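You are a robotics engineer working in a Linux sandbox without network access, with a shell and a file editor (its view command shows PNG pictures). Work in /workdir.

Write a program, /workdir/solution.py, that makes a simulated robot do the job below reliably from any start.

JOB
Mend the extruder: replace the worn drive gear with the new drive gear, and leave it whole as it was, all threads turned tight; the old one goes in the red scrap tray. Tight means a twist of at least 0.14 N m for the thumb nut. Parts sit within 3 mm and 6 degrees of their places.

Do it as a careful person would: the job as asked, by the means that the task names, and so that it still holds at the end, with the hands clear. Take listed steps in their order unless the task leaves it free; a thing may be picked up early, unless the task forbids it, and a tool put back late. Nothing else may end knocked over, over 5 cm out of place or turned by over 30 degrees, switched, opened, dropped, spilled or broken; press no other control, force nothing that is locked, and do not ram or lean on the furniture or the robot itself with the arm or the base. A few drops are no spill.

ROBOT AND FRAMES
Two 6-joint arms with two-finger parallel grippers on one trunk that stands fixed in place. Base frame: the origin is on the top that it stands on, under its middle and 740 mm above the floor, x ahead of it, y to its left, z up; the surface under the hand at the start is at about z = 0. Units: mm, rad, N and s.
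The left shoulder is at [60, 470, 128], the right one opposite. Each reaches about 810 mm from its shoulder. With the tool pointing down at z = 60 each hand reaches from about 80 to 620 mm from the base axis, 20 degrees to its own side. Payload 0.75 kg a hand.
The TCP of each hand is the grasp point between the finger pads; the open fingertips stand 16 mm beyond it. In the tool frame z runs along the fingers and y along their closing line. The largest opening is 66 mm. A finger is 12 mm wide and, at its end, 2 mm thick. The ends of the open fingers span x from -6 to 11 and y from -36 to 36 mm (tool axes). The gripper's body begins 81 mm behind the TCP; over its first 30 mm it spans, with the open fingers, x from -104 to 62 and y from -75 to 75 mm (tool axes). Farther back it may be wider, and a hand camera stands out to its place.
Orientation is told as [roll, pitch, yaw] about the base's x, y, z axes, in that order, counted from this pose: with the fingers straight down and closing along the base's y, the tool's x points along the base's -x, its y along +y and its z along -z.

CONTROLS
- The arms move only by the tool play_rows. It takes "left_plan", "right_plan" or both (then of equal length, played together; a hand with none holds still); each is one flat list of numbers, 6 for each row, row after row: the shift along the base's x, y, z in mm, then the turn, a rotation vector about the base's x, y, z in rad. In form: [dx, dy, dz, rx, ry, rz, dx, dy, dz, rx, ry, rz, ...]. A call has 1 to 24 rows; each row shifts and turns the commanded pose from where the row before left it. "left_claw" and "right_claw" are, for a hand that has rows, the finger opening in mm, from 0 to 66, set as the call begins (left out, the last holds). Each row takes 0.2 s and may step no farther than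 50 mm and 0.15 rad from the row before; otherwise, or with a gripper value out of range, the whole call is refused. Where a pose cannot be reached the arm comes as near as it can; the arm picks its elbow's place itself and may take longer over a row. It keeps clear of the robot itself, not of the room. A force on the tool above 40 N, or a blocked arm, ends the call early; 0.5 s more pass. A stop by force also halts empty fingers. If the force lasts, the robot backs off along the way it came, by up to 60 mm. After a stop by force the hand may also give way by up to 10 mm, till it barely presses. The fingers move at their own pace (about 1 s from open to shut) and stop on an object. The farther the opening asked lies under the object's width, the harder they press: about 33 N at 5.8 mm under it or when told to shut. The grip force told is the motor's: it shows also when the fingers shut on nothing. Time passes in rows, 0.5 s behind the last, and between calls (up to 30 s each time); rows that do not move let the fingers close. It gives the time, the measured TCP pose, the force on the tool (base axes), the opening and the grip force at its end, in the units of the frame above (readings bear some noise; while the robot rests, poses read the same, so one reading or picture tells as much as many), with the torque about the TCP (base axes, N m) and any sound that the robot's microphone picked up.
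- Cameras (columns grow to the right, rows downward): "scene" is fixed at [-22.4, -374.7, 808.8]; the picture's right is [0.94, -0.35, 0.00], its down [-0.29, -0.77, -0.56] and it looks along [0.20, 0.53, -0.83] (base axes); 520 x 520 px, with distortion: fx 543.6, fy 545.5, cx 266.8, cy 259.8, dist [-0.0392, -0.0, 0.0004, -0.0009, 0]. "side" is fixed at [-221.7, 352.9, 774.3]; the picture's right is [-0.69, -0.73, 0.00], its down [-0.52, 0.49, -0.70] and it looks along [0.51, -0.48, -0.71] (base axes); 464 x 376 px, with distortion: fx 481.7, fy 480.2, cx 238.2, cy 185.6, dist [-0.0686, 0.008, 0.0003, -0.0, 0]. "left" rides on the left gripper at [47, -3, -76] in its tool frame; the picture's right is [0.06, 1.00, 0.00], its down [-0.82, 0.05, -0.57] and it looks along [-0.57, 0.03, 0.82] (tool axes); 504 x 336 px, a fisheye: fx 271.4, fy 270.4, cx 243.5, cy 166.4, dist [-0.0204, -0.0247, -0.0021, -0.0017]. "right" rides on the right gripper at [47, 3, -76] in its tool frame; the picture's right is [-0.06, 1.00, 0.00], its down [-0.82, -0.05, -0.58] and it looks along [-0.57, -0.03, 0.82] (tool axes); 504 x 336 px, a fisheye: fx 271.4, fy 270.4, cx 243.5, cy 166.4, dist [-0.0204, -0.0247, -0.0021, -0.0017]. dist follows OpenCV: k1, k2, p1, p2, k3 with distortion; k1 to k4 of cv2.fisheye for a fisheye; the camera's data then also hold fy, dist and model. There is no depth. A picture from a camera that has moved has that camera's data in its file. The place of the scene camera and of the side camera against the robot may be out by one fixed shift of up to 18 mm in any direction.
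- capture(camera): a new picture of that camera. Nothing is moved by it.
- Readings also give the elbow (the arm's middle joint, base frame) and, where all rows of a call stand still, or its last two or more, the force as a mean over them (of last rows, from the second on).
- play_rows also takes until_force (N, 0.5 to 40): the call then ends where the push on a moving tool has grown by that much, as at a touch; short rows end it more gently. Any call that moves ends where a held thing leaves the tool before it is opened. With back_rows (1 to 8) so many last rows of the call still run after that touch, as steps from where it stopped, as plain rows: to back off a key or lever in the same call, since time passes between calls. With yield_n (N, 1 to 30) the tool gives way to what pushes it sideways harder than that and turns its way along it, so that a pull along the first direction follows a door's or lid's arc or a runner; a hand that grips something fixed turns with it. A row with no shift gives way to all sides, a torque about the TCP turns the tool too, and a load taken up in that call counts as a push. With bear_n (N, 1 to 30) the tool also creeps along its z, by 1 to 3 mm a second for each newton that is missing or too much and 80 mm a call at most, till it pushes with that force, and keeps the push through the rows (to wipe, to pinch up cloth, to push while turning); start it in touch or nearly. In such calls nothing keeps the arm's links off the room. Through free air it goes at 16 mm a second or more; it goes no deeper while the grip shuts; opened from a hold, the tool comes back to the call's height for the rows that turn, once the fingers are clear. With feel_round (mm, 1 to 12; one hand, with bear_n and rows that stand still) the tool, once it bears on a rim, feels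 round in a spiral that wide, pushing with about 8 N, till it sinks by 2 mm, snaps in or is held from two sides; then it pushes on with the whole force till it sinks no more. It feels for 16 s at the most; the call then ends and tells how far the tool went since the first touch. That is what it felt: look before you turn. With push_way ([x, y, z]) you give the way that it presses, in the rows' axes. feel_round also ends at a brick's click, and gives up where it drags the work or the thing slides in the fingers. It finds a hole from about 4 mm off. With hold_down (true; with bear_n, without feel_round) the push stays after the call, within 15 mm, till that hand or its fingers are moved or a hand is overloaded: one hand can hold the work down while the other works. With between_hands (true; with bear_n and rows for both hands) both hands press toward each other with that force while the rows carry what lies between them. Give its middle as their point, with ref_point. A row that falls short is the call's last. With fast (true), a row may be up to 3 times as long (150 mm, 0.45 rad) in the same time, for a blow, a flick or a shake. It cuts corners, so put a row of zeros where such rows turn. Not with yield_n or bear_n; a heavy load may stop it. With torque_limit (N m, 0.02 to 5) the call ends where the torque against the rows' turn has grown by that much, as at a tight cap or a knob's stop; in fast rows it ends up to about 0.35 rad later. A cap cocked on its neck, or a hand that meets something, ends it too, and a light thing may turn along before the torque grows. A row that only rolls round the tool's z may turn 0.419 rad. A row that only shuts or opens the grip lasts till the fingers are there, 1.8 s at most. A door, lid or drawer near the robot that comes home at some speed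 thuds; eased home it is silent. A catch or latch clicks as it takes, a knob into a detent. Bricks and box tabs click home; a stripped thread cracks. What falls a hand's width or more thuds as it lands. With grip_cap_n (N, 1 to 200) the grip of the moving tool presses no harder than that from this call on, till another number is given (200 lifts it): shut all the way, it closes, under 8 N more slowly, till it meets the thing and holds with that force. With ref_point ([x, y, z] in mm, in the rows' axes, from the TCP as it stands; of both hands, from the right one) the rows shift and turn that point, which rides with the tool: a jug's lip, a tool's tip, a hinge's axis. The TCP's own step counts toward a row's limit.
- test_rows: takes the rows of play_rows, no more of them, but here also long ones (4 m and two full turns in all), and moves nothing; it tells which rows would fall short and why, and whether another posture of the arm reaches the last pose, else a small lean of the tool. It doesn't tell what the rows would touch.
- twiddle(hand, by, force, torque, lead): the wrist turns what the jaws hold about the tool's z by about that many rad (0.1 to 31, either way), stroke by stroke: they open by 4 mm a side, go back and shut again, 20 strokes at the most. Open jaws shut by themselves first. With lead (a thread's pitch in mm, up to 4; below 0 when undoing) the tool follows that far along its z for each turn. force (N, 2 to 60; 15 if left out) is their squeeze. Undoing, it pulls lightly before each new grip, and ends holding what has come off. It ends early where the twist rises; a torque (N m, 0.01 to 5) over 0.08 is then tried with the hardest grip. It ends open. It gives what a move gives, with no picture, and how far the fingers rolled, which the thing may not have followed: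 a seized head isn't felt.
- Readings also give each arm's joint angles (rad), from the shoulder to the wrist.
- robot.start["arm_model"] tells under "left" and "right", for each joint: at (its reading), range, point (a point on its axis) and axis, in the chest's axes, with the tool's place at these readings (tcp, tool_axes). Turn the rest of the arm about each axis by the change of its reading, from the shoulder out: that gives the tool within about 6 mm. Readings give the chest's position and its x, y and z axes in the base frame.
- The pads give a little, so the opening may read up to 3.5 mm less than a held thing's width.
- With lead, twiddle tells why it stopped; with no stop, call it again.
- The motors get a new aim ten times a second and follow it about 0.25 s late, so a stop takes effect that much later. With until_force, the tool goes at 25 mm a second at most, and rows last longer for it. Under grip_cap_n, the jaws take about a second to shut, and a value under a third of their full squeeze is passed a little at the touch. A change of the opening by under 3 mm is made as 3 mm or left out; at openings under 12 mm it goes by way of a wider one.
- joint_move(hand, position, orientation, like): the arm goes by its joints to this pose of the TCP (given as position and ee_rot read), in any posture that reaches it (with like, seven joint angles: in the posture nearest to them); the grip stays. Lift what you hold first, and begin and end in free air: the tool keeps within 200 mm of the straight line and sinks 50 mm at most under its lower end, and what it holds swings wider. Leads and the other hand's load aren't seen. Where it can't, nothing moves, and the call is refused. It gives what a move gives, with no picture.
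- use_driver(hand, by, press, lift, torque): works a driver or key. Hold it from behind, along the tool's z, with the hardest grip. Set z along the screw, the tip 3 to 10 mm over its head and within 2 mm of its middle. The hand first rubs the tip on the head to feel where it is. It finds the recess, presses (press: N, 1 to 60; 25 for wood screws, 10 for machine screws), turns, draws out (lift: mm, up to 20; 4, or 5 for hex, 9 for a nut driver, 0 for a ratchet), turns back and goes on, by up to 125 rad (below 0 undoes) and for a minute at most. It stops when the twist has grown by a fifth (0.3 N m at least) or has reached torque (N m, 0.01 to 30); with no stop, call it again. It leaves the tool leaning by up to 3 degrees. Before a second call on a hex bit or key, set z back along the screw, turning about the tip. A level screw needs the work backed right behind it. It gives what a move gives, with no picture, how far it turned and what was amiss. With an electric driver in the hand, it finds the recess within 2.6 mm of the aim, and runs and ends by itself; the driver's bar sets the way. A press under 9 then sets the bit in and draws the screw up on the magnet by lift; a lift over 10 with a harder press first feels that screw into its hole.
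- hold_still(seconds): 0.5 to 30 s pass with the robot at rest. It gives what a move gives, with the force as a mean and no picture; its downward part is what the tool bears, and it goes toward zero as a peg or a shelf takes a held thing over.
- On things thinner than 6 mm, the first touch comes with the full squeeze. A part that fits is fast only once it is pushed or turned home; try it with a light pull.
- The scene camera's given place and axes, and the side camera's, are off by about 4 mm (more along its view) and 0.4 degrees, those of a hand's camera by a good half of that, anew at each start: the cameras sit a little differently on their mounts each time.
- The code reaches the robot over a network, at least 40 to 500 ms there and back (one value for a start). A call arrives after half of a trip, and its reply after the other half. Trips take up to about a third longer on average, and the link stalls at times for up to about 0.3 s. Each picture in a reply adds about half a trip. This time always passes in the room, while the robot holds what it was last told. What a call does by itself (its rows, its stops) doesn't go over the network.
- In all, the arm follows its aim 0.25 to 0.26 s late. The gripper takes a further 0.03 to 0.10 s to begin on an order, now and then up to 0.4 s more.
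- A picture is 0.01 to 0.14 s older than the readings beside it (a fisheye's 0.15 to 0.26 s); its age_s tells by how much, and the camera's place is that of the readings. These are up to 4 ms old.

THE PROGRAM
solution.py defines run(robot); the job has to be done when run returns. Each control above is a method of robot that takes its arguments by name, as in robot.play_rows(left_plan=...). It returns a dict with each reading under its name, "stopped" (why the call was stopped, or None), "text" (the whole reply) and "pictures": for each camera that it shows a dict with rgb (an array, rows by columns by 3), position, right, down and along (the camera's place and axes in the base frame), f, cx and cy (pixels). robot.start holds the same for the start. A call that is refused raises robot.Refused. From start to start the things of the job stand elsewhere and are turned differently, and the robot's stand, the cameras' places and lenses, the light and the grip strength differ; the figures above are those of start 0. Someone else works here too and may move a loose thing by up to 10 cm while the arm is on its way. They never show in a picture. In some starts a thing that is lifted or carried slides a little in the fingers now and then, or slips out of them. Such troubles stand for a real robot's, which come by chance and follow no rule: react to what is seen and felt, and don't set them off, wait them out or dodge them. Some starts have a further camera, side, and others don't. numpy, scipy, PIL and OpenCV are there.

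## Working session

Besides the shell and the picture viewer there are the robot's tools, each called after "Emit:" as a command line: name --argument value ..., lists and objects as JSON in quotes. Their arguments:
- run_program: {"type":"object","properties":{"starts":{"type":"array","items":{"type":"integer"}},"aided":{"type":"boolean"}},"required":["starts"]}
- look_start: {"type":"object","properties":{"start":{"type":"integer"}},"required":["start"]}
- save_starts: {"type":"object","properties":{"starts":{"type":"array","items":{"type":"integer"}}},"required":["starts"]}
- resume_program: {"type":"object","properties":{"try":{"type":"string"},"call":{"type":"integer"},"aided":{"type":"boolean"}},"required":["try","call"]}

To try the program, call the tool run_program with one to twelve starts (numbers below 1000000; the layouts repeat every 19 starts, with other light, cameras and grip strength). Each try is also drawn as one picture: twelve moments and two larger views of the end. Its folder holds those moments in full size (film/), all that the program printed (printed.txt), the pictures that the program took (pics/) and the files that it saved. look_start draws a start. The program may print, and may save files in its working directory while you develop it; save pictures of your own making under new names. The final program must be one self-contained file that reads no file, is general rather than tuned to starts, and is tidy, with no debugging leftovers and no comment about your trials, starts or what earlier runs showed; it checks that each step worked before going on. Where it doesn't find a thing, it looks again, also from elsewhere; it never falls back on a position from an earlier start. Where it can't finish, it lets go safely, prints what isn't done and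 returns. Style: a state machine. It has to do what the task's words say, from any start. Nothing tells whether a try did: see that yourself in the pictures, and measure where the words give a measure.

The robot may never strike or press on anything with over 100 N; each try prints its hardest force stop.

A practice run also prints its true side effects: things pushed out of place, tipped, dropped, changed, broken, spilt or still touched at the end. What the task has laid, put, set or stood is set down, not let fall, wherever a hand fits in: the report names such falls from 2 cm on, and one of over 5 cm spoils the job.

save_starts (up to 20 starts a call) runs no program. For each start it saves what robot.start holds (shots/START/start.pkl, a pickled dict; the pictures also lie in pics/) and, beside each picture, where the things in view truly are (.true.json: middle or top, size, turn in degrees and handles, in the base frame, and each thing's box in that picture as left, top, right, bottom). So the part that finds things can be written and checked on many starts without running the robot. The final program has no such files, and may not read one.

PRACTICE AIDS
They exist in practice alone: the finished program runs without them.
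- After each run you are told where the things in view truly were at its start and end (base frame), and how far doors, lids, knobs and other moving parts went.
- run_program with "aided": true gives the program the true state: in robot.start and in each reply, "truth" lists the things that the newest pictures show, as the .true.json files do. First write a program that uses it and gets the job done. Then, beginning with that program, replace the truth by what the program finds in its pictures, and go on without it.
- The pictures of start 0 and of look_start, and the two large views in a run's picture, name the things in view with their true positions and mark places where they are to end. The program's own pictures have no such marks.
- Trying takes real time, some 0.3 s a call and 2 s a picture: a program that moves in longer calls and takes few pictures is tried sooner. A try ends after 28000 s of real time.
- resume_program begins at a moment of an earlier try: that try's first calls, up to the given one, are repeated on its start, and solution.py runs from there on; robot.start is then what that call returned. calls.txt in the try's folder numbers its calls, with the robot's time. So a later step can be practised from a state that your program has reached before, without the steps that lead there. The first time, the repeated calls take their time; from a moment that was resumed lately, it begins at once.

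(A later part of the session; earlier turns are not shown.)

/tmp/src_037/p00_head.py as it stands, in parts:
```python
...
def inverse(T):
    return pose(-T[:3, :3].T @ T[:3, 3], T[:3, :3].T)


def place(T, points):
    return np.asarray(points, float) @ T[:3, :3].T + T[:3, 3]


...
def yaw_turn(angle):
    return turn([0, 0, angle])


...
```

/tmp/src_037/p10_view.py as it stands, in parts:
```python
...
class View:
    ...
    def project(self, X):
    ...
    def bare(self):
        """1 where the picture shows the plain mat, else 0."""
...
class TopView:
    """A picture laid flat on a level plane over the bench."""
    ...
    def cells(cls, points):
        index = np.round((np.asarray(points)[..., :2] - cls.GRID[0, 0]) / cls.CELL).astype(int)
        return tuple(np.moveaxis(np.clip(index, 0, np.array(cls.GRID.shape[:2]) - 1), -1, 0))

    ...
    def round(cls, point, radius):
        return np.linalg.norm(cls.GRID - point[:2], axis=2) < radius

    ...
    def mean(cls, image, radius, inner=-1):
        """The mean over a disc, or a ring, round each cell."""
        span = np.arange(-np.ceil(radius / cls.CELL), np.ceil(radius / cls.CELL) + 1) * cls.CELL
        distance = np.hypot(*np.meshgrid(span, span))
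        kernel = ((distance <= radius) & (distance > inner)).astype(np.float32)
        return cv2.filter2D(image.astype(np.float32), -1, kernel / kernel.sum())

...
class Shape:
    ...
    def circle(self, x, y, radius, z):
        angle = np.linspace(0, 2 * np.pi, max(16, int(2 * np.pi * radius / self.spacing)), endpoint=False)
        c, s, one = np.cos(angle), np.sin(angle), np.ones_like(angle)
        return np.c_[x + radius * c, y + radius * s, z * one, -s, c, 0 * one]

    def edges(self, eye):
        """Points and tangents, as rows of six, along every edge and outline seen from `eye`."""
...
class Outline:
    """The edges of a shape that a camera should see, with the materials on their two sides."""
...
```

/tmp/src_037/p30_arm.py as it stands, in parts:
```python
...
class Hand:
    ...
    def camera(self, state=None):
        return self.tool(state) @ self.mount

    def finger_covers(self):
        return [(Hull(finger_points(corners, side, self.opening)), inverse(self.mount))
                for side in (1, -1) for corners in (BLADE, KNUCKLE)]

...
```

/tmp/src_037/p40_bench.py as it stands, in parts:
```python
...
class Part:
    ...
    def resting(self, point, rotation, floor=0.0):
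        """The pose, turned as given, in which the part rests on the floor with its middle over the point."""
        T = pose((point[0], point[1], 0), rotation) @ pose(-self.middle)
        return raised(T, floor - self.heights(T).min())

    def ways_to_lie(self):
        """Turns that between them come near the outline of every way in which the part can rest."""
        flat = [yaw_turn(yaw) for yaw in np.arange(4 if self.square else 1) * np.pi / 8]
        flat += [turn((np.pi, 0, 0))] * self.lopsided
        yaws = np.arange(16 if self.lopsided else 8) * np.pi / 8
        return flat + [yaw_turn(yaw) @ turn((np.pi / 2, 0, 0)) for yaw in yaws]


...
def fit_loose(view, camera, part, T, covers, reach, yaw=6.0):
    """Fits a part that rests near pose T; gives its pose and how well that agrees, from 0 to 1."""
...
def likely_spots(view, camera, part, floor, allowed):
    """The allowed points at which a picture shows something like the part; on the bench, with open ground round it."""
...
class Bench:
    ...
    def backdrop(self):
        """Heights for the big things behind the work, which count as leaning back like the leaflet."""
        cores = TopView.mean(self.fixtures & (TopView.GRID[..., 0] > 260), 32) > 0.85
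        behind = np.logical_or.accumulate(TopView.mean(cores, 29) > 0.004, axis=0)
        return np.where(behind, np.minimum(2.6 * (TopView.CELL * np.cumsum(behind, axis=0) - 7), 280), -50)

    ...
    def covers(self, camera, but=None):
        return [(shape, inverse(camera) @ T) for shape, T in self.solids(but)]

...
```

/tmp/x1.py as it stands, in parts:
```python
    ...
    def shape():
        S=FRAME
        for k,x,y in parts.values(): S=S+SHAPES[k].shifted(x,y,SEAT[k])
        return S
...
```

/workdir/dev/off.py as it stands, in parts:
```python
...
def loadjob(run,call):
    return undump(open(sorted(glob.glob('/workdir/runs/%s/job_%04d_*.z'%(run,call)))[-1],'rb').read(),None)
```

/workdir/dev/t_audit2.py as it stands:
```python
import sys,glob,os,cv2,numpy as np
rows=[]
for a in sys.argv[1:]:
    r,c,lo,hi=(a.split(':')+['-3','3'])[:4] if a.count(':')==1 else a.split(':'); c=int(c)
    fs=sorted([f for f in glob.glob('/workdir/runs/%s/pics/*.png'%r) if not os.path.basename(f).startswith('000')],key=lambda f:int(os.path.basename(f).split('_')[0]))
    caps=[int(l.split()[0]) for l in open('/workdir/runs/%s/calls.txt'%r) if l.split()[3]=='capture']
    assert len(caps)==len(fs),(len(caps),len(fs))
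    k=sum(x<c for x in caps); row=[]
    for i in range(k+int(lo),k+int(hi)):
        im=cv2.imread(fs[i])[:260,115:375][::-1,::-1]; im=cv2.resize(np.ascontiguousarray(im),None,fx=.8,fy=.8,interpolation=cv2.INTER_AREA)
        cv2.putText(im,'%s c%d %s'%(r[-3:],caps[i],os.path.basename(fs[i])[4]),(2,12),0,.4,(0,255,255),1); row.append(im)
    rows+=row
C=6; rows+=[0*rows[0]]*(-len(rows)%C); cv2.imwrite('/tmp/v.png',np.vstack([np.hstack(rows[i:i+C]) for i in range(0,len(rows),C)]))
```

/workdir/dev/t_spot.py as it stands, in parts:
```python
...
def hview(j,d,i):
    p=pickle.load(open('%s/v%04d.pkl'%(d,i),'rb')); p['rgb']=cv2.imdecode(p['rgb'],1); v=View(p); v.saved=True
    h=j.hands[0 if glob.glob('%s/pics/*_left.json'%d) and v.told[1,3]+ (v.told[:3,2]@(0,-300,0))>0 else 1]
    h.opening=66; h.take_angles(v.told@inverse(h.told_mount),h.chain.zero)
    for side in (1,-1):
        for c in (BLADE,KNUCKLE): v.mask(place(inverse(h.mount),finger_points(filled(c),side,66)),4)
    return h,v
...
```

View /tmp/v.png

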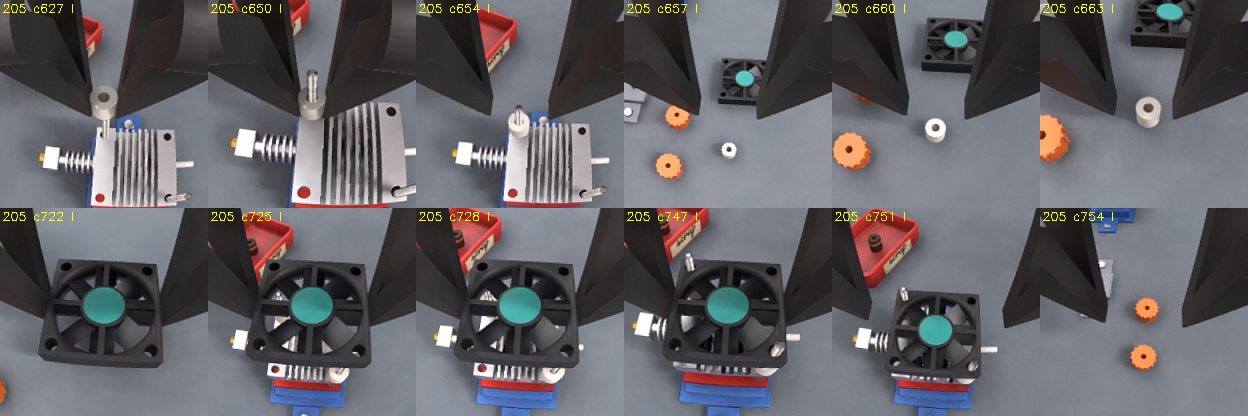

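Emit:
run_program --starts '[212,213,214,215,216,217,218,219,220,221,222,223]' --aided true

```text
start 212: the program ran to its end; ended at 1371 s after 929 calls; force stops 0; side effects: none; picture: runs/038_start212/film.png
truly, at the start (base frame, mm): new drive gear middle [304.0, 50.0, 9.0], turned 67.0 degrees; heat sink middle [155.0, 80.0, 58.0], turned -90.0 degrees; spacer middle [175.0, 60.0, 69.0], turned -90.0 degrees; spacer middle [135.0, 100.0, 69.0], turned -90.0 degrees; cooling fan middle [155.0, 80.0, 80.0], turned -90.0 degrees; thumb nut middle [175.0, 60.0, 93.0], turned -90.0 degrees; thumb nut middle [135.0, 100.0, 93.0], turned -90.0 degrees; red scrap tray top [161.0, -61.0, 4.0], turned 30.0 degrees; scrap tray middle [161.0, -61.0, 14.0], turned 30.0 degrees; extruder leaflet middle [473.0, 109.0, 133.0], turned -82.0 degrees; oil can middle [550.0, -220.0, 93.0], turned -70.0 degrees
truly, at the end (base frame, mm): heat sink middle [155.0, 79.0, 58.0], turned -90.0 degrees; spacer middle [175.0, 59.0, 69.0], turned -90.0 degrees; spacer middle [135.0, 99.0, 69.0], turned -90.0 degrees; cooling fan middle [155.0, 79.0, 80.0], turned -90.0 degrees; thumb nut middle [175.0, 60.0, 93.0], turned 115.0 degrees; thumb nut middle [135.0, 100.0, 93.0], turned 104.0 degrees; worn drive gear middle [161.0, -62.0, 13.0], turned -116.0 degrees; red scrap tray top [160.0, -60.0, 4.0], turned 30.0 degrees; scrap tray middle [160.0, -60.0, 14.0], turned 30.0 degrees; extruder leaflet middle [473.0, 109.0, 133.0], turned -82.0 degrees; oil can middle [550.0, -220.0, 93.0], turned -70.0 degrees; spider abdomen middle [173.0, -694.0, 54.0], turned 0.0 degrees
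The new gear is fitted, the extruder is whole and tight, and the worn gear lies in the tray.

start 213: the program ran to its end; ended at 1590 s after 972 calls; force stops 0; side effects: none; picture: runs/038_start213/film.png
truly, at the start (base frame, mm): new drive gear middle [307.0, 186.0, 9.0], turned -137.0 degrees; heat sink middle [205.0, 80.0, 58.0], turned -90.0 degrees; spacer middle [225.0, 60.0, 69.0], turned -90.0 degrees; spacer middle [185.0, 100.0, 69.0], turned -90.0 degrees; cooling fan middle [205.0, 80.0, 80.0], turned -90.0 degrees; thumb nut middle [225.0, 60.0, 93.0], turned -90.0 degrees; thumb nut middle [185.0, 100.0, 93.0], turned -90.0 degrees; red scrap tray top [236.0, -62.0, 4.0], turned 145.0 degrees; scrap tray middle [236.0, -62.0, 14.0], turned 145.0 degrees; extruder leaflet middle [487.0, 99.0, 133.0], turned -91.0 degrees; oil can middle [600.0, -220.0, 93.0], turned -70.0 degrees
truly, at the end (base frame, mm): heat sink middle [206.0, 79.0, 58.0], turned -90.0 degrees; spacer middle [225.0, 60.0, 69.0], turned -90.0 degrees; spacer middle [184.0, 100.0, 69.0], turned -90.0 degrees; cooling fan middle [204.0, 80.0, 80.0], turned -90.0 degrees; thumb nut middle [225.0, 60.0, 93.0], turned 81.0 degrees; thumb nut middle [185.0, 100.0, 93.0], turned 88.0 degrees; worn drive gear middle [235.0, -65.0, 13.0], turned 167.0 degrees; red scrap tray top [236.0, -62.0, 4.0], turned 145.0 degrees; scrap tray middle [236.0, -62.0, 14.0], turned 145.0 degrees; extruder leaflet middle [487.0, 99.0, 133.0], turned -91.0 degrees; spider abdomen middle [223.0, -694.0, 54.0], turned 0.0 degrees; oil can middle [600.0, -220.0, 93.0], turned -70.0 degrees
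The new gear is fitted, the extruder is whole and tight, and the worn gear lies in the tray.

start 214: the program ran to its end; ended at 1828 s after 1106 calls; force stops 0; side effects: none; picture: runs/038_start214/film.png
truly, at the start (base frame, mm): new drive gear middle [279.0, 162.0, 9.0], turned 2.0 degrees; heat sink middle [205.0, 30.0, 58.0], turned -90.0 degrees; spacer middle [225.0, 10.0, 69.0], turned -90.0 degrees; spacer middle [185.0, 50.0, 69.0], turned -90.0 degrees; cooling fan middle [205.0, 30.0, 80.0], turned -90.0 degrees; thumb nut middle [225.0, 10.0, 93.0], turned -90.0 degrees; thumb nut middle [185.0, 50.0, 93.0], turned -90.0 degrees; red scrap tray top [284.0, -148.0, 4.0], turned -78.0 degrees; extruder leaflet middle [481.0, 114.0, 133.0], turned -89.0 degrees; scrap tray middle [284.0, -148.0, 14.0], turned -78.0 degrees; oil can middle [600.0, -270.0, 93.0], turned -70.0 degrees
truly, at the end (base frame, mm): heat sink middle [206.0, 30.0, 58.0], turned -90.0 degrees; spacer middle [225.0, 10.0, 69.0], turned -63.0 degrees; spacer middle [185.0, 49.0, 69.0], turned -71.0 degrees; cooling fan middle [206.0, 30.0, 80.0], turned -90.0 degrees; thumb nut middle [225.0, 10.0, 93.0], turned 116.0 degrees; thumb nut middle [185.0, 50.0, 93.0], turned 114.0 degrees; worn drive gear middle [284.0, -148.0, 13.0], turned 142.0 degrees; red scrap tray top [285.0, -147.0, 4.0], turned -78.0 degrees; scrap tray middle [285.0, -147.0, 14.0], turned -78.0 degrees; extruder leaflet middle [481.0, 114.0, 133.0], turned -89.0 degrees; oil can middle [600.0, -270.0, 93.0], turned -70.0 degrees
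T@335 set_down:  5 (left hand): the held thing left the tool; the commanded 
T@367 set_down:  18 (left hand): the held thing left the tool; the commanded
T@698 set_down:  5 (left hand): the held thing left the tool; the commanded 
The new gear is fitted, the extruder is whole and tight, and the worn gear lies in the tray.

start 215: the program ran to its end; ended at 1576 s after 1019 calls; force stops 0; side effects: none; picture: runs/038_start215/film.png
truly, at the start (base frame, mm): new drive gear middle [103.0, 137.0, 9.0], turned 8.0 degrees; heat sink middle [205.0, 30.0, 58.0], turned -90.0 degrees; spacer middle [225.0, 10.0, 69.0], turned -90.0 degrees; spacer middle [185.0, 50.0, 69.0], turned -90.0 degrees; cooling fan middle [205.0, 30.0, 80.0], turned -90.0 degrees; thumb nut middle [225.0, 10.0, 93.0], turned -90.0 degrees; thumb nut middle [185.0, 50.0, 93.0], turned -90.0 degrees; red scrap tray top [185.0, -152.0, 4.0], turned 38.0 degrees; extruder leaflet middle [482.0, 133.0, 133.0], turned -91.0 degrees; scrap tray middle [185.0, -152.0, 14.0], turned 38.0 degrees; oil can middle [600.0, -270.0, 93.0], turned -70.0 degrees
truly, at the end (base frame, mm): heat sink middle [205.0, 29.0, 58.0], turned -90.0 degrees; spacer middle [225.0, 11.0, 69.0], turned -89.0 degrees; spacer middle [185.0, 50.0, 69.0], turned -90.0 degrees; cooling fan middle [205.0, 30.0, 80.0], turned -90.0 degrees; thumb nut middle [225.0, 10.0, 93.0], turned 103.0 degrees; thumb nut middle [185.0, 50.0, 93.0], turned 114.0 degrees; worn drive gear middle [184.0, -150.0, 13.0], turned 13.0 degrees; red scrap tray top [185.0, -152.0, 4.0], turned 38.0 degrees; scrap tray middle [185.0, -152.0, 14.0], turned 38.0 degrees; extruder leaflet middle [482.0, 133.0, 133.0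], turned -91.0 degrees; oil can middle [600.0, -270.0, 93.0], turned -70.0 degrees
The new gear is fitted, the extruder is whole and tight, and the worn gear lies in the tray.

start 216: the program ran to its end; ended at 1404 s after 1034 calls; force stops 0; side effects: none; picture: runs/038_start216/film.png
truly, at the start (base frame, mm): new drive gear middle [92.0, 84.0, 9.0], turned -18.0 degrees; heat sink middle [255.0, 80.0, 58.0], turned -90.0 degrees; spacer middle [275.0, 60.0, 69.0], turned -90.0 degrees; spacer middle [235.0, 100.0, 69.0], turned -90.0 degrees; cooling fan middle [255.0, 80.0, 80.0], turned -90.0 degrees; thumb nut middle [275.0, 60.0, 93.0], turned -90.0 degrees; thumb nut middle [235.0, 100.0, 93.0], turned -90.0 degrees; red scrap tray top [158.0, -23.0, 4.0], turned -99.0 degrees; extruder leaflet middle [469.0, 183.0, 133.0], turned -107.0 degrees; scrap tray middle [158.0, -23.0, 14.0], turned -99.0 degrees
truly, at the end (base frame, mm): heat sink middle [256.0, 80.0, 58.0], turned -90.0 degrees; spacer middle [236.0, 99.0, 69.0], turned -90.0 degrees; cooling fan middle [255.0, 79.0, 80.0], turned -90.0 degrees; thumb nut middle [275.0, 60.0, 93.0], turned 69.0 degrees; thumb nut middle [235.0, 100.0, 93.0], turned 71.0 degrees; worn drive gear middle [157.0, -23.0, 13.0], turned -56.0 degrees; red scrap tray top [158.0, -23.0, 4.0], turned -99.0 degrees; extruder leaflet middle [469.0, 183.0, 133.0], turned -107.0 degrees; scrap tray middle [158.0, -23.0, 14.0], turned -99.0 degrees; spider abdomen middle [273.0, -694.0, 54.0], turned 0.0 degrees
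T@593 check_seat: the spacer does not sit in its place
T@693 check_seat: the spacer does not sit in its place
The new gear is fitted, the extruder is whole and tight, and the worn gear lies in the tray.

start 217: the program ran to its end; ended at 2344 s after 1271 calls; force stops 0; side effects: none; picture: runs/038_start217/film.png
truly, at the start (base frame, mm): new drive gear middle [86.0, 7.0, 9.0], turned 165.0 degrees; heat sink middle [155.0, 30.0, 58.0], turned -90.0 degrees; spacer middle [175.0, 10.0, 69.0], turned -90.0 degrees; spacer middle [135.0, 50.0, 69.0], turned -90.0 degrees; cooling fan middle [155.0, 30.0, 80.0], turned -90.0 degrees; thumb nut middle [175.0, 10.0, 93.0], turned -90.0 degrees; thumb nut middle [135.0, 50.0, 93.0], turned -90.0 degrees; red scrap tray top [199.0, -203.0, 4.0], turned -94.0 degrees; extruder leaflet middle [412.0, 94.0, 133.0], turned -92.0 degrees; scrap tray middle [199.0, -203.0, 14.0], turned -94.0 degrees; oil can middle [550.0, -270.0, 93.0], turned -70.0 degrees
truly, at the end (base frame, mm): heat sink middle [155.0, 29.0, 58.0], turned 90.0 degrees; spacer middle [175.0, 9.0, 69.0], turned -114.0 degrees; spacer middle [134.0, 50.0, 69.0], turned -90.0 degrees; cooling fan middle [154.0, 31.0, 80.0], turned -90.0 degrees; thumb nut middle [175.0, 10.0, 93.0], turned 74.0 degrees; thumb nut middle [135.0, 50.0, 93.0], turned 165.0 degrees; worn drive gear middle [198.0, -201.0, 13.0], turned -51.0 degrees; red scrap tray top [199.0, -203.0, 4.0], turned -94.0 degrees; scrap tray middle [199.0, -203.0, 14.0], turned -94.0 degrees; extruder leaflet middle [412.0, 94.0, 133.0], turned -92.0 degrees; oil can middle [550.0, -270.0, 93.0], turned -70.0 degrees; spider abdomen middle [173.0, -744.0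, 54.0], turned 0.0 degrees
T@674 pick_up:  4 (left hand): the held thing left the tool; the commanded 
The new gear is fitted, the extruder is whole and tight, and the worn gear lies in the tray.

start 218: the program ran to its end; ended at 1783 s after 987 calls; force stops 0; side effects: none; picture: runs/038_start218/film.png
truly, at the start (base frame, mm): new drive gear middle [323.0, -27.0, 9.0], turned -42.0 degrees; heat sink middle [255.0, -70.0, 58.0], turned -90.0 degrees; spacer middle [275.0, -90.0, 69.0], turned -90.0 degrees; spacer middle [235.0, -50.0, 69.0], turned -90.0 degrees; cooling fan middle [255.0, -70.0, 80.0], turned -90.0 degrees; thumb nut middle [275.0, -90.0, 93.0], turned -90.0 degrees; thumb nut middle [235.0, -50.0, 93.0], turned -90.0 degrees; red scrap tray top [136.0, -236.0, 4.0], turned -110.0 degrees; extruder leaflet middle [496.0, 20.0, 133.0], turned -84.0 degrees; scrap tray middle [136.0, -236.0, 14.0], turned -110.0 degrees; oil can middle [650.0, -370.0, 93.0], turned -70.0 degrees
truly, at the end (base frame, mm): heat sink middle [256.0, -70.0, 58.0], turned -90.0 degrees; spacer middle [276.0, -89.0, 69.0], turned -90.0 degrees; spacer middle [235.0, -49.0, 69.0], turned -68.0 degrees; cooling fan middle [256.0, -69.0, 80.0], turned -90.0 degrees; thumb nut middle [275.0, -90.0, 93.0], turned 157.0 degrees; thumb nut middle [235.0, -50.0, 93.0], turned 118.0 degrees; worn drive gear middle [138.0, -232.0, 13.0], turned -72.0 degrees; red scrap tray top [136.0, -236.0, 4.0], turned -110.0 degrees; scrap tray middle [136.0, -236.0, 14.0], turned -110.0 degrees; extruder leaflet middle [496.0, 20.0, 133.0], turned -84.0 degrees
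T@341 set_down:  4 (right hand): the held thing left the tool; the commanded
T@495 fit: the new gear does not go on
T@519 fit: the new gear does not go on
The new gear is fitted, the extruder is whole and tight, and the worn gear lies in the tray.

start 219: the program ran to its end; ended at 1540 s after 1056 calls; force stops 0; side effects: none; picture: runs/038_start219/film.png
truly, at the start (base frame, mm): new drive gear middle [230.0, 148.0, 7.0], turned -119.0 degrees; heat sink middle [255.0, 80.0, 58.0], turned -90.0 degrees; spacer middle [275.0, 60.0, 69.0], turned -90.0 degrees; spacer middle [235.0, 100.0, 69.0], turned -90.0 degrees; cooling fan middle [255.0, 80.0, 80.0], turned -90.0 degrees; thumb nut middle [275.0, 60.0, 93.0], turned -90.0 degrees; thumb nut middle [235.0, 100.0, 93.0], turned -90.0 degrees; red scrap tray top [161.0, -100.0, 4.0], turned -96.0 degrees; scrap tray middle [161.0, -100.0, 14.0], turned -96.0 degrees; extruder leaflet middle [584.0, 113.0, 133.0], turned -82.0 degrees
truly, at the end (base frame, mm): heat sink middle [256.0, 79.0, 58.0], turned -90.0 degrees; spacer middle [275.0, 59.0, 69.0], turned -65.0 degrees; spacer middle [235.0, 99.0, 69.0], turned -87.0 degrees; cooling fan middle [256.0, 79.0, 80.0], turned -90.0 degrees; thumb nut middle [275.0, 60.0, 93.0], turned 72.0 degrees; thumb nut middle [235.0, 100.0, 93.0], turned 69.0 degrees; worn drive gear middle [164.0, -77.0, 13.0], turned -117.0 degrees; red scrap tray top [161.0, -101.0, 4.0], turned -96.0 degrees; scrap tray middle [161.0, -101.0, 14.0], turned -96.0 degrees; spider abdomen middle [273.0, -694.0, 54.0], turned 0.0 degrees; extruder leaflet middle [584.0, 113.0, 133.0], turned -82.0 degrees
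T@501 pick_up: the new gear lies the other way up
The new gear is fitted, the extruder is whole and tight, and the worn gear lies in the tray.

start 220: the program ran to its end; ended at 1691 s after 936 calls; force stops 0; side effects: none; picture: runs/038_start220/film.png
truly, at the start (base frame, mm): new drive gear middle [170.0, 69.0, 9.0], turned -173.0 degrees; heat sink middle [255.0, -20.0, 58.0], turned -90.0 degrees; spacer middle [275.0, -40.0, 69.0], turned -90.0 degrees; spacer middle [235.0, 0.0, 69.0], turned -90.0 degrees; cooling fan middle [255.0, -20.0, 80.0], turned -90.0 degrees; thumb nut middle [275.0, -40.0, 93.0], turned -90.0 degrees; thumb nut middle [235.0, 0.0, 93.0], turned -90.0 degrees; red scrap tray top [360.0, 13.0, 4.0], turned 50.0 degrees; scrap tray middle [360.0, 13.0, 14.0], turned 50.0 degrees; extruder leaflet middle [577.0, 48.0, 133.0], turned -84.0 degrees; oil can middle [650.0, -320.0, 93.0], turned -70.0 degrees
truly, at the end (base frame, mm): heat sink middle [255.0, -19.0, 58.0], turned -90.0 degrees; spacer middle [275.0, -39.0, 69.0], turned -91.0 degrees; spacer middle [235.0, 1.0, 69.0], turned -90.0 degrees; cooling fan middle [255.0, -19.0, 80.0], turned -90.0 degrees; thumb nut middle [275.0, -40.0, 93.0], turned 146.0 degrees; thumb nut middle [235.0, 0.0, 93.0], turned 131.0 degrees; worn drive gear middle [344.0, -6.0, 13.0], turned -153.0 degrees; red scrap tray top [360.0, 13.0, 4.0], turned 50.0 degrees; scrap tray middle [360.0, 13.0, 14.0], turned 50.0 degrees
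The new gear is fitted, the extruder is whole and tight, and the worn gear lies in the tray.

start 221: the program ran to its end; ended at 1541 s after 978 calls; force stops 0; side effects: none; picture: runs/038_start221/film.png
truly, at the start (base frame, mm): new drive gear middle [122.0, -79.0, 9.0], turned 0.0 degrees; heat sink middle [205.0, -20.0, 58.0], turned -90.0 degrees; spacer middle [225.0, -40.0, 69.0], turned -90.0 degrees; spacer middle [185.0, 0.0, 69.0], turned -90.0 degrees; cooling fan middle [205.0, -20.0, 80.0], turned -90.0 degrees; thumb nut middle [225.0, -40.0, 93.0], turned -90.0 degrees; thumb nut middle [185.0, 0.0, 93.0], turned -90.0 degrees; red scrap tray top [100.0, -168.0, 4.0], turned -104.0 degrees; extruder leaflet middle [459.0, 97.0, 133.0], turned -107.0 degrees; scrap tray middle [100.0, -168.0, 14.0], turned -104.0 degrees; oil can middle [600.0, -320.0, 93.0], turned -70.0 degrees
truly, at the end (base frame, mm): heat sink middle [205.0, -19.0, 58.0], turned -90.0 degrees; spacer middle [225.0, -40.0, 69.0], turned -90.0 degrees; spacer middle [185.0, -1.0, 69.0], turned -89.0 degrees; cooling fan middle [205.0, -19.0, 80.0], turned -90.0 degrees; thumb nut middle [225.0, -40.0, 93.0], turned 117.0 degrees; thumb nut middle [185.0, 0.0, 93.0], turned 121.0 degrees; worn drive gear middle [102.0, -166.0, 13.0], turned -57.0 degrees; red scrap tray top [100.0, -168.0, 4.0], turned -104.0 degrees; scrap tray middle [100.0, -168.0, 14.0], turned -104.0 degrees; extruder leaflet middle [459.0, 97.0, 133.0], turned -107.0 degrees; oil can middle [600.0, -320.0, 93.0], turned -70.0 degrees
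The new gear is fitted, the extruder is whole and tight, and the worn gear lies in the tray.

start 222: the program ran to its end; ended at 1785 s after 1080 calls; force stops 0; side effects: none; picture: runs/038_start222/film.png
truly, at the start (base frame, mm): new drive gear middle [199.0, -121.0, 9.0], turned -27.0 degrees; heat sink middle [155.0, -20.0, 58.0], turned -90.0 degrees; spacer middle [175.0, -40.0, 69.0], turned -90.0 degrees; spacer middle [135.0, 0.0, 69.0], turned -90.0 degrees; cooling fan middle [155.0, -20.0, 80.0], turned -90.0 degrees; thumb nut middle [175.0, -40.0, 93.0], turned -90.0 degrees; thumb nut middle [135.0, 0.0, 93.0], turned -90.0 degrees; worn drive gear middle [155.0, -20.0, 40.0], turned -90.0 degrees; red scrap tray top [135.0, -243.0, 4.0], turned -70.0 degrees; scrap tray middle [135.0, -243.0, 14.0], turned -70.0 degrees; oil can middle [550.0, -320.0, 93.0], turned -70.0 degrees
truly, at the end (base frame, mm): heat sink middle [156.0, -21.0, 58.0], turned -90.0 degrees; spacer middle [175.0, -40.0, 69.0], turned -90.0 degrees; spacer middle [136.0, 0.0, 69.0], turned -90.0 degrees; cooling fan middle [155.0, -20.0, 80.0], turned -90.0 degrees; thumb nut middle [175.0, -40.0, 93.0], turned 111.0 degrees; thumb nut middle [135.0, 0.0, 93.0], turned -75.0 degrees; worn drive gear middle [136.0, -243.0, 13.0], turned -153.0 degrees; red scrap tray top [135.0, -243.0, 4.0], turned -70.0 degrees; scrap tray middle [135.0, -243.0, 14.0], turned -70.0 degrees; extruder leaflet middle [430.0, 69.0, 133.0], turned -98.0 degrees; oil can middle [550.0, -320.0, 93.0], turned -70.0 degrees
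T@552 fit: the new gear does not go on
The new gear is fitted, the extruder is whole and tight, and the worn gear lies in the tray.

start 223: the program ran to its end; ended at 1617 s after 1028 calls; force stops 0; side effects: none; picture: runs/038_start223/film.png
truly, at the start (base frame, mm): new drive gear middle [124.0, 147.0, 9.0], turned -146.0 degrees; heat sink middle [255.0, 80.0, 58.0], turned -90.0 degrees; spacer middle [275.0, 60.0, 69.0], turned -90.0 degrees; spacer middle [235.0, 100.0, 69.0], turned -90.0 degrees; cooling fan middle [255.0, 80.0, 80.0], turned -90.0 degrees; thumb nut middle [275.0, 60.0, 93.0], turned -90.0 degrees; thumb nut middle [235.0, 100.0, 93.0], turned -90.0 degrees; red scrap tray top [316.0, -153.0, 4.0], turned -107.0 degrees; extruder leaflet middle [458.0, 171.0, 133.0], turned -97.0 degrees; scrap tray middle [316.0, -153.0, 14.0], turned -107.0 degrees
truly, at the end (base frame, mm): heat sink middle [255.0, 79.0, 58.0], turned -90.0 degrees; spacer middle [275.0, 59.0, 69.0], turned -90.0 degrees; spacer middle [235.0, 99.0, 69.0], turned -90.0 degrees; cooling fan middle [256.0, 79.0, 80.0], turned -90.0 degrees; thumb nut middle [275.0, 60.0, 93.0], turned 56.0 degrees; thumb nut middle [235.0, 100.0, 93.0], turned 71.0 degrees; worn drive gear middle [315.0, -154.0, 13.0], turned -86.0 degrees; red scrap tray top [316.0, -153.0, 4.0], turned -107.0 degrees; scrap tray middle [316.0, -153.0, 14.0], turned -107.0 degrees; extruder leaflet middle [458.0, 171.0, 133.0], turned -97.0 degrees; spider abdomen middle [273.0, -694.0, 54.0], turned 0.0 degrees
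The new gear is fitted, the extruder is whole and tight, and the worn gear lies in the tray.
```

```bash
cd /workdir; cp /tmp/final_037.py solution.py; cat dev/states.sh dev/lg.sh; dev/states.sh 038_start217 | cut -c1-2500
```

```text
#!/bin/bash
grep -E "STATE|DROP [a-z]" /workdir/runs/$1/log.txt | grep -v TROUBLE | awk -v a=${2:-0} -v b=${3:-99999} '{c=substr($1,2)+0; if(c>=a&&c<=b){$1="";$2="";printf "%d:%s ", c, $0}}' | sed -e "s/[(),']//g" -e 's/thumb //g' -e 's/STATE//g' -e 's/  */ /g' -e 's/: /:/g'; echo
#!/bin/bash
# lg.sh run_start from to
awk -v a=$2 -v b=$3 '{c=substr($1,2)+0; if ($1 ~ /^\[/ && c>=a && c<=b) print}' /workdir/runs/$1/log.txt | sed -e 's/\[ */[/g' -e 's/  */ /g' -e 's/ \]/]/g' -e 's/\([0-9]\)\. /\1 /g' -e 's/\([0-9]\)\.\]/\1]/g' -e 's/ [0-9]*\] / /' -e 's/^\[//' | cut -c1-${W:-150}
0:prepare None 10:locate None 28:survey None 59:unscrew nut fitted 201:set_down nut held 218:unscrew nut fitted 310:set_down nut held 327:lift_off fan fitted 350:set_down fan held 365:lift_off spacer fitted 390:set_down spacer held 405:lift_off spacer fitted 431:set_down spacer held 446:lift_off heat sink fitted 473:set_down heat sink held 489:lift_off worn gear fitted 512:set_down worn gear held 530:pick_up worn gear loose 551:scrap worn gear held 567:check_scrapped worn gear loose 569:pick_up new gear loose 591:set_down new gear held 607:pick_up new gear loose 628:fit new gear held 655:check_seat new gear askew 657:pick_up heat sink loose 674:recover heat sink held 679:search heat sink lost 682:pick_up heat sink loose 689:search heat sink lost 743:pick_up heat sink loose 763:set_down heat sink held 781:pick_up heat sink loose 800:fit heat sink held 835:check_seat heat sink askew 837:pick_up spacer loose 855:fit spacer held 882:check_seat spacer askew 884:pick_up spacer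 loose 902:fit spacer held 932:check_seat spacer askew 934:pick_up fan loose 952:fit fan held 980:check_seat fan askew 982:pick_up nut loose 1002:fit nut held 1015:screw_on nut started 1093:check_seat nut askew 1096:pick_up nut loose 1117:fit nut held 1130:screw_on nut started 1254:check_seat nut askew 1257:inspect nut fitted 1264:finish nut fitted 
```

```bash
cd /workdir; W=150 dev/lg.sh 038_start217 657 802 | grep -v " move \| fit [0-9]" | head -60; p=038_start; python3 dev/t_audit2.py ${p}217:674:-3:9 ${p}217:743:-2:10
```

```text
657 seated new gear True [-0 -0 0]
657 STATE pick_up ('heat sink', 'loose')
667 side heat sink False [(True, 13.05, False), (True, 14.89, False)]
670 TRUE heat sink [254.0, 319.0, 6.0] 0 thought [256.4 321.1 5.1] 0
671 grip 0 -> 49.0 F [1.2 0.2 7.7]
674 STOPPED stopped in row 4 (left hand): the held thing left the tool; the commanded pose is now the measured one
674 TROUBLE pick_up Trouble the left arm was stopped: stopped in row 4 (left hand): the held thing left the tool; the commanded pose is now the measur
674 STATE recover ('heat sink', 'held')
676 grip 57.1 -> 57.4 F [1.3 1 0.6]
679 STATE search ('heat sink', 'lost')
682 spot heat sink () view 682 (array([254.5, 321.8, 5.8]), array([0., 0., 1])) 0.99
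682 STATE pick_up ('heat sink', 'loose')
689 spot heat sink (np.False_,) view 689 (array([286.9, 376.3, 24.9]), array([0.65, 0.76, 0])) 0.33
689 STATE search ('heat sink', 'lost')
693 spot heat sink () view 693 (array([297.2, 364.3, 24.8]), array([0.84, -0.54, 0])) 0.44
696 spot heat sink () view 696 (array([301.1, 372.5, 24.8]), array([0.83, 0.57, 0])) 0.48
699 spot heat sink () view 699 (array([295.4, 371.6, 25]), array([0.92, 0.4 , 0])) 0.46
702 spot heat sink () view 702 (array([285.1, 353.8, 24.9]), array([0.92, 0.38, 0])) 0.22
706 spot heat sink () view 706 (array([62.8, -340.9, 6.3]), array([0., 0., 1])) 0.13
709 spot heat sink () view 709 (array([157 , 143.8, 24.7]), array([1 , -0.06, 0])) 0.29
712 spot heat sink () view 712 (array([-138.8, 206.3, 24.7]), array([1 , 0.03, 0])) 0.20
715 spot heat sink () view 715 (array([296.2, 374.7, 24.7]), array([0.93, 0.37, 0])) 0.54
720 spot heat sink () view 720 (array([296.5, 380.7, 6.5]), array([0., 0., 1])) 0.39
723 spot heat sink () view 723 (array([294.6, 373.1, 5.4]), array([0., 0., 1])) 0.52
726 spot heat sink () view 726 (array([232.4, 242.8, 6.2]), array([0., 0., 1])) 0.34
729 spot heat sink () view 729 (array([60.6, 14.4, 24.9]), array([0.93, 0.36, 0])) 0.19
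734 spot heat sink () view 734 (array([378.3, -152.9, 24.8]), array([0.85, 0.53, 0])) 0.32
737 spot heat sink () view 737 (array([473.5, -347.3, 6]), array([0., 0., 1])) 0.36
740 spot heat sink () view 740 (array([169.5, 198.6, 24.7]), array([0.99, 0.1 , 0])) 0.20
743 spot heat sink () view 743 (array([295.5, 372.5, 5.9]), array([0., 0., 1])) 1.00
743 STATE pick_up ('heat sink', 'loose')
753 side heat sink True [(True, 7.86, False), (True, 12.58, False)]
757 TRUE heat sink [292.0, 368.0, 6.0] 0 thought [296.2 370.6 4.9] 0
758 grip 0 -> 49.0 F [0.7 -0.8 0.2]
763 hold heat sink [1.7 0.1 12.7] lean -13.6
763 STATE set_down ('heat sink', 'held')
768 hold heat sink [1.7 -0 12.7] lean -13.4
771 hold heat sink [1.7 0 12.7] lean -13.4
780 grip 65.1 -> 65.0 F [0.4 -0.2 -0.4]
781 STATE pick_up ('heat sink', 'loose')
790 side heat sink False [(True, 12.21, False), (True, 6.82, False)]
794 TRUE heat sink [74.0, 222.0, 6.0] 0 thought [75 223 6] 0
795 grip 0 -> 49.0 F [-1 -0.6 5.2]
800 hold heat sink [3.1 -0 12.2] lean -0.0
800 STATE fit ('heat sink', 'held')
```

View /tmp/v.png

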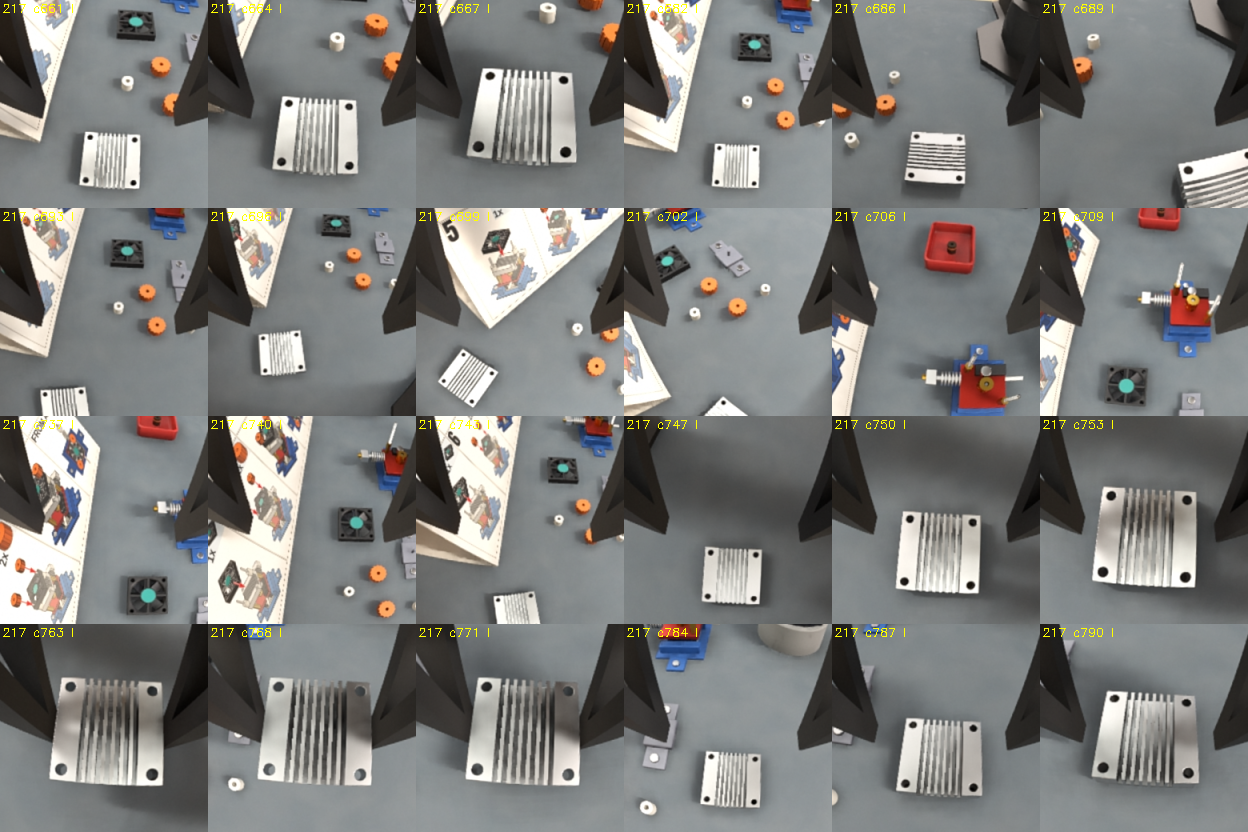

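```bash
cd /workdir; cat dev/off.py; cat dev/t_spot2.py; ls runs/038_start217 | grep job_06
```

```text
"""offline: load a dumped Job"""
import os,sys,glob,runpy
os.environ['NOLOG']='1'
_s=''.join(open(f).read() for f in sorted(glob.glob('/workdir/src/p[0-9]*.py')))+open('/workdir/dev/z_dev.py').read()
open('/tmp/_off.py','w').write(_s); exec(compile(_s,'/tmp/_off.py','exec'),globals())
def loadjob(run,call):
    return undump(open(sorted(glob.glob('/workdir/runs/%s/job_%04d_*.z'%(run,call)))[-1],'rb').read(),None)
import sys; sys.path.insert(0,'/workdir/dev')
from t_spot import *
for a in sys.argv[1:]:
    run,kind,ids=a.split(':')
    for i in ids.split(','):
        r=one(('/workdir/runs/'+run,int(i),[kind]))[0]; print(r[:7],'%.1f'%r[7],flush=True)
job_0607_pick_up.z
job_0628_fit.z
job_0655_check_seat.z
job_0657_pick_up.z
job_0679_search.z
job_0682_pick_up.z
job_0689_search.z
```

```bash
cd /workdir; cat dev/t_spot.py | head -50
```

```text
"""offline test of Bench.spot on logged search views"""
import sys,re,time; sys.path.insert(0,'/workdir/dev')
import off; from off import *
from multiprocessing import Pool
off.keep=lambda v:None; off.say=lambda *a:None
def hview(j,d,i):
    p=pickle.load(open('%s/v%04d.pkl'%(d,i),'rb')); p['rgb']=cv2.imdecode(p['rgb'],1); v=View(p); v.saved=True
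    h=j.hands[0 if glob.glob('%s/pics/*_left.json'%d) and v.told[1,3]+ (v.told[:3,2]@(0,-300,0))>0 else 1]
    h.opening=66; h.take_angles(v.told@inverse(h.told_mount),h.chain.zero)
    for side in (1,-1):
        for c in (BLADE,KNUCKLE): v.mask(place(inverse(h.mount),finger_points(filled(c),side,66)),4)
    return h,v
NAMES={'gear':'new drive','worn':'worn','sink':'heat','fan':'fan','nut':'nut','spacer':'spacer'}
def one(a):
    d,i,kinds=a; f=[f for f in sorted(glob.glob(d+'/job_*.z')) if int(f.split('job_')[1][:4])<=i][-1]; out=[]
    for k in kinds:
        j=undump(open(f,'rb').read(),None); h,v=hview(j,d,i); cam=h.camera()
        p=next((p for p in j.bench.parts if p.kind==k and p.where=='lost'),None) or next((p for p in j.bench.parts if p.kind==k and not p.is_on_post()),None) or next(p for p in j.bench.parts if p.kind==k)
        tr=[np.array(t['centre']) for t in v.picture['truth'] if NAMES[k] in t['name'] and t['centre'][2]<30]
        tr=[t for t in tr if not any(np.linalg.norm(o.centre()-t)<10 for o in j.bench.loose_parts(p))]
        p.where='lost'; p.not_at=[]; t0=time.time(); T,ag=off._sp(j.bench,v,cam,h.finger_covers(),p)
        err=min([np.linalg.norm(place(T,p.middle)-t) for t in tr]+[999]) if T is not None else 999
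        vis=False
        for t in tr:
            tv=TopView(v,cam,t[2]); c=TopView.round(t,p.radius); vis|=bool(tv.seen[c].all() and np.linalg.norm(cam[:3,3]-t)<330)
        out.append((k,d[14:],i,vis,round(float(ag),2),round(float(err)),None if T is None else place(T,p.middle).round(),time.time()-t0))
    return out
if __name__=='__main__':
    rng=np.random.default_rng(1); jobs=[]
    for d in sorted(glob.glob('/workdir/runs/03[0-3]_*')):
        ids=[int(m) for m in re.findall(r'spot .* view (\d+)',open(d+'/log.txt').read()) if int(m)>70]
        jobs+=[(d,i,sys.argv[2].split(',')) for i in sorted(rng.permutation(sorted(set(ids)))[:int(sys.argv[1])])]
    print(len(jobs),"jobs",flush=True); R=sum(map(one,jobs),[])
    for k in sys.argv[2].split(','):
        r=[x for x in R if x[0]==k]; vis=[x for x in r if x[3]]
        print(k,'views',len(r),'visible',len(vis),'found',sum(x[4]>.65 and x[5]<12 for x in vis),'time %.1f'%np.mean([x[7] for x in r]))
        print('   missed',[(x[1],int(x[2]),x[4],x[5]) for x in vis if not(x[4]>.65 and x[5]<12)][:6]); print('   false',[(x[1],int(x[2]),x[4],x[5],x[6]) for x in r if x[4]>.55 and x[5]>=12][:6])
```

```bash
cd /workdir; export OMP_NUM_THREADS=1; cat > /tmp/t.py <<'EOF'
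import sys; sys.path.insert(0,'/workdir/dev')
from t_spot import *
d='/workdir/runs/038_start217'
for i in (696,699,715,720):
    j=loadjob('038_start217',689); h,v=hview(j,d,i); cam=h.camera(); p=j.stack[0]; b=j.bench
    c=TopView.cells(np.array([296,372.]))
    print(i,'backdrop',b.backdrop()[c],'fix24 %.2f fix14 %.2f'%(TopView.mean(b.fixtures,24)[c],TopView.mean(b.fixtures,14)[c]),'not_at',p.not_at)
    x,y=np.moveaxis(TopView.GRID,-1,0); allowed=(b.backdrop()<20)&(TopView.mean(b.fixtures,24)<.8)
    sp=likely_spots(v,cam,p,0,allowed); print('  spots',sp)
    for pt in sp[:1]+[np.array([296,372.])]:
        print('  ',pt,[(round(fit_loose(v,cam,p,p.resting(pt,r,0),h.finger_covers()+b.covers(cam),12,yaw=12)[1],2)) for r in p.ways_to_lie()[:4]])
img=np.dstack([b.fixtures*255,(b.backdrop()>=20)*255,b.bare()*120]).astype(np.uint8)[::-1,::-1]
img=np.ascontiguousarray(img); cv2.circle(img,(img.shape[1]-1-int(c[1]),img.shape[0]-1-int(c[0])),12,(0,0,255),1)
cv2.imwrite('/tmp/v.png',cv2.resize(img,None,fx=1.5,fy=1.5))
EOF
python3 /tmp/t.py
```

```text
696 backdrop -50.0 fix24 0.00 fix14 0.00 not_at [array([255.69, 322.3 ,   5.28])]
  spots [array([298., 370.]), array([208., -16.]), array([322., 290.])]
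   [298. 370.] [np.float64(0.39), np.float64(0.39), np.float64(0.21), np.float64(0.21)]
   [296. 372.] [np.float64(0.4), np.float64(0.4), np.float64(0.21), np.float64(0.21)]
699 backdrop -50.0 fix24 0.00 fix14 0.00 not_at [array([255.69, 322.3 ,   5.28])]
  spots [array([298., 370.]), array([164., 202.]), array([52., 52.])]
   [298. 370.] [np.float64(0.38), np.float64(0.38), np.float64(0.28), np.float64(0.23)]
   [296. 372.] [np.float64(0.37), np.float64(0.39), np.float64(0.28), np.float64(0.24)]
715 backdrop -50.0 fix24 0.00 fix14 0.00 not_at [array([255.69, 322.3 ,   5.28])]
  spots [array([300., 372.]), array([-140.,  264.]), array([-140.,  306.])]
   [300. 372.] [np.float64(0.47), np.float64(0.49), np.float64(0.27), np.float64(0.23)]
   [296. 372.] [np.float64(0.46), np.float64(0.48), np.float64(0.31), np.float64(0.26)]
720 backdrop -50.0 fix24 0.00 fix14 0.00 not_at [array([255.69, 322.3 ,   5.28])]
  spots [array([298., 378.]), array([152., 154.]), array([-140.,   -8.])]
   [298. 378.] [np.float64(0.39), np.float64(0.28), np.float64(0.27), np.float64(0.26)]
   [296. 372.] [np.float64(0.7), np.float64(0.64), np.float64(0.32), np.float64(0.25)]
```

View /tmp/v.png

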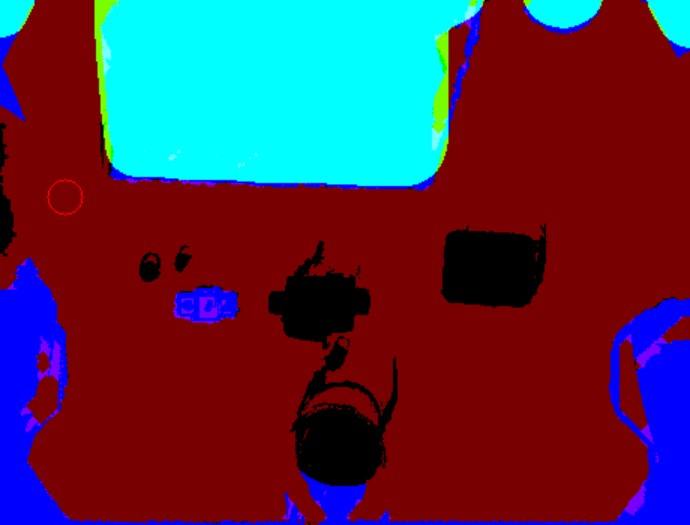

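```bash
cd /workdir; export OMP_NUM_THREADS=1; cat > /tmp/t.py <<'EOF'
import sys; sys.path.insert(0,'/workdir/dev')
from t_spot import *
d='/workdir/runs/038_start217'; ims=[]
for i in (696,699,715,720):
    j=loadjob('038_start217',689); h,v=hview(j,d,i); cam=h.camera(); p=j.stack[0]; b=j.bench
    pt=np.array([298,371.]); row=[]
    print([ (t['centre'],t.get('turn'),t.get('yaw')) for t in v.picture['truth'] if 'heat' in t['name']])
    for r in p.ways_to_lie()[:2]+[yaw_turn(np.pi/2),yaw_turn(np.pi/2+np.pi/8)]:
        T0=p.resting(pt,r,0); T,ag=fit_loose(v,cam,p,T0,h.finger_covers()+b.covers(cam),12,yaw=12)
        seen=inverse(cam)@T; c=v.project(place(seen,p.middle))[0].round().astype(int); S=3
        im=cv2.getRectSubPix(v.rgb.astype(np.uint8),(100,80),(float(c[0]),float(c[1]))); im=cv2.resize(im,None,fx=S,fy=S,interpolation=cv2.INTER_CUBIC)[...,::-1].copy()
        for q in v.project(place(seen,Outline(v,p.shape,seen).edges[:,:3])): cv2.circle(im,tuple(((q-c+(49.5,39.5)+.5)*S).astype(int)),0,(0,0,255),1)
        cv2.putText(im,'%d %.2f'%(i,ag),(2,12),0,.4,(0,255,255),1); row.append(im)
    ims.append(np.hstack(row))
cv2.imwrite('/tmp/v.png',np.vstack(ims))
EOF
python3 /tmp/t.py
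```

```text
[([292.0, 368.0, 6.0], None, -78.0)]
[([292.0, 368.0, 6.0], None, -78.0)]
[([292.0, 368.0, 6.0], None, -78.0)]
[([292.0, 368.0, 6.0], None, -78.0)]
```

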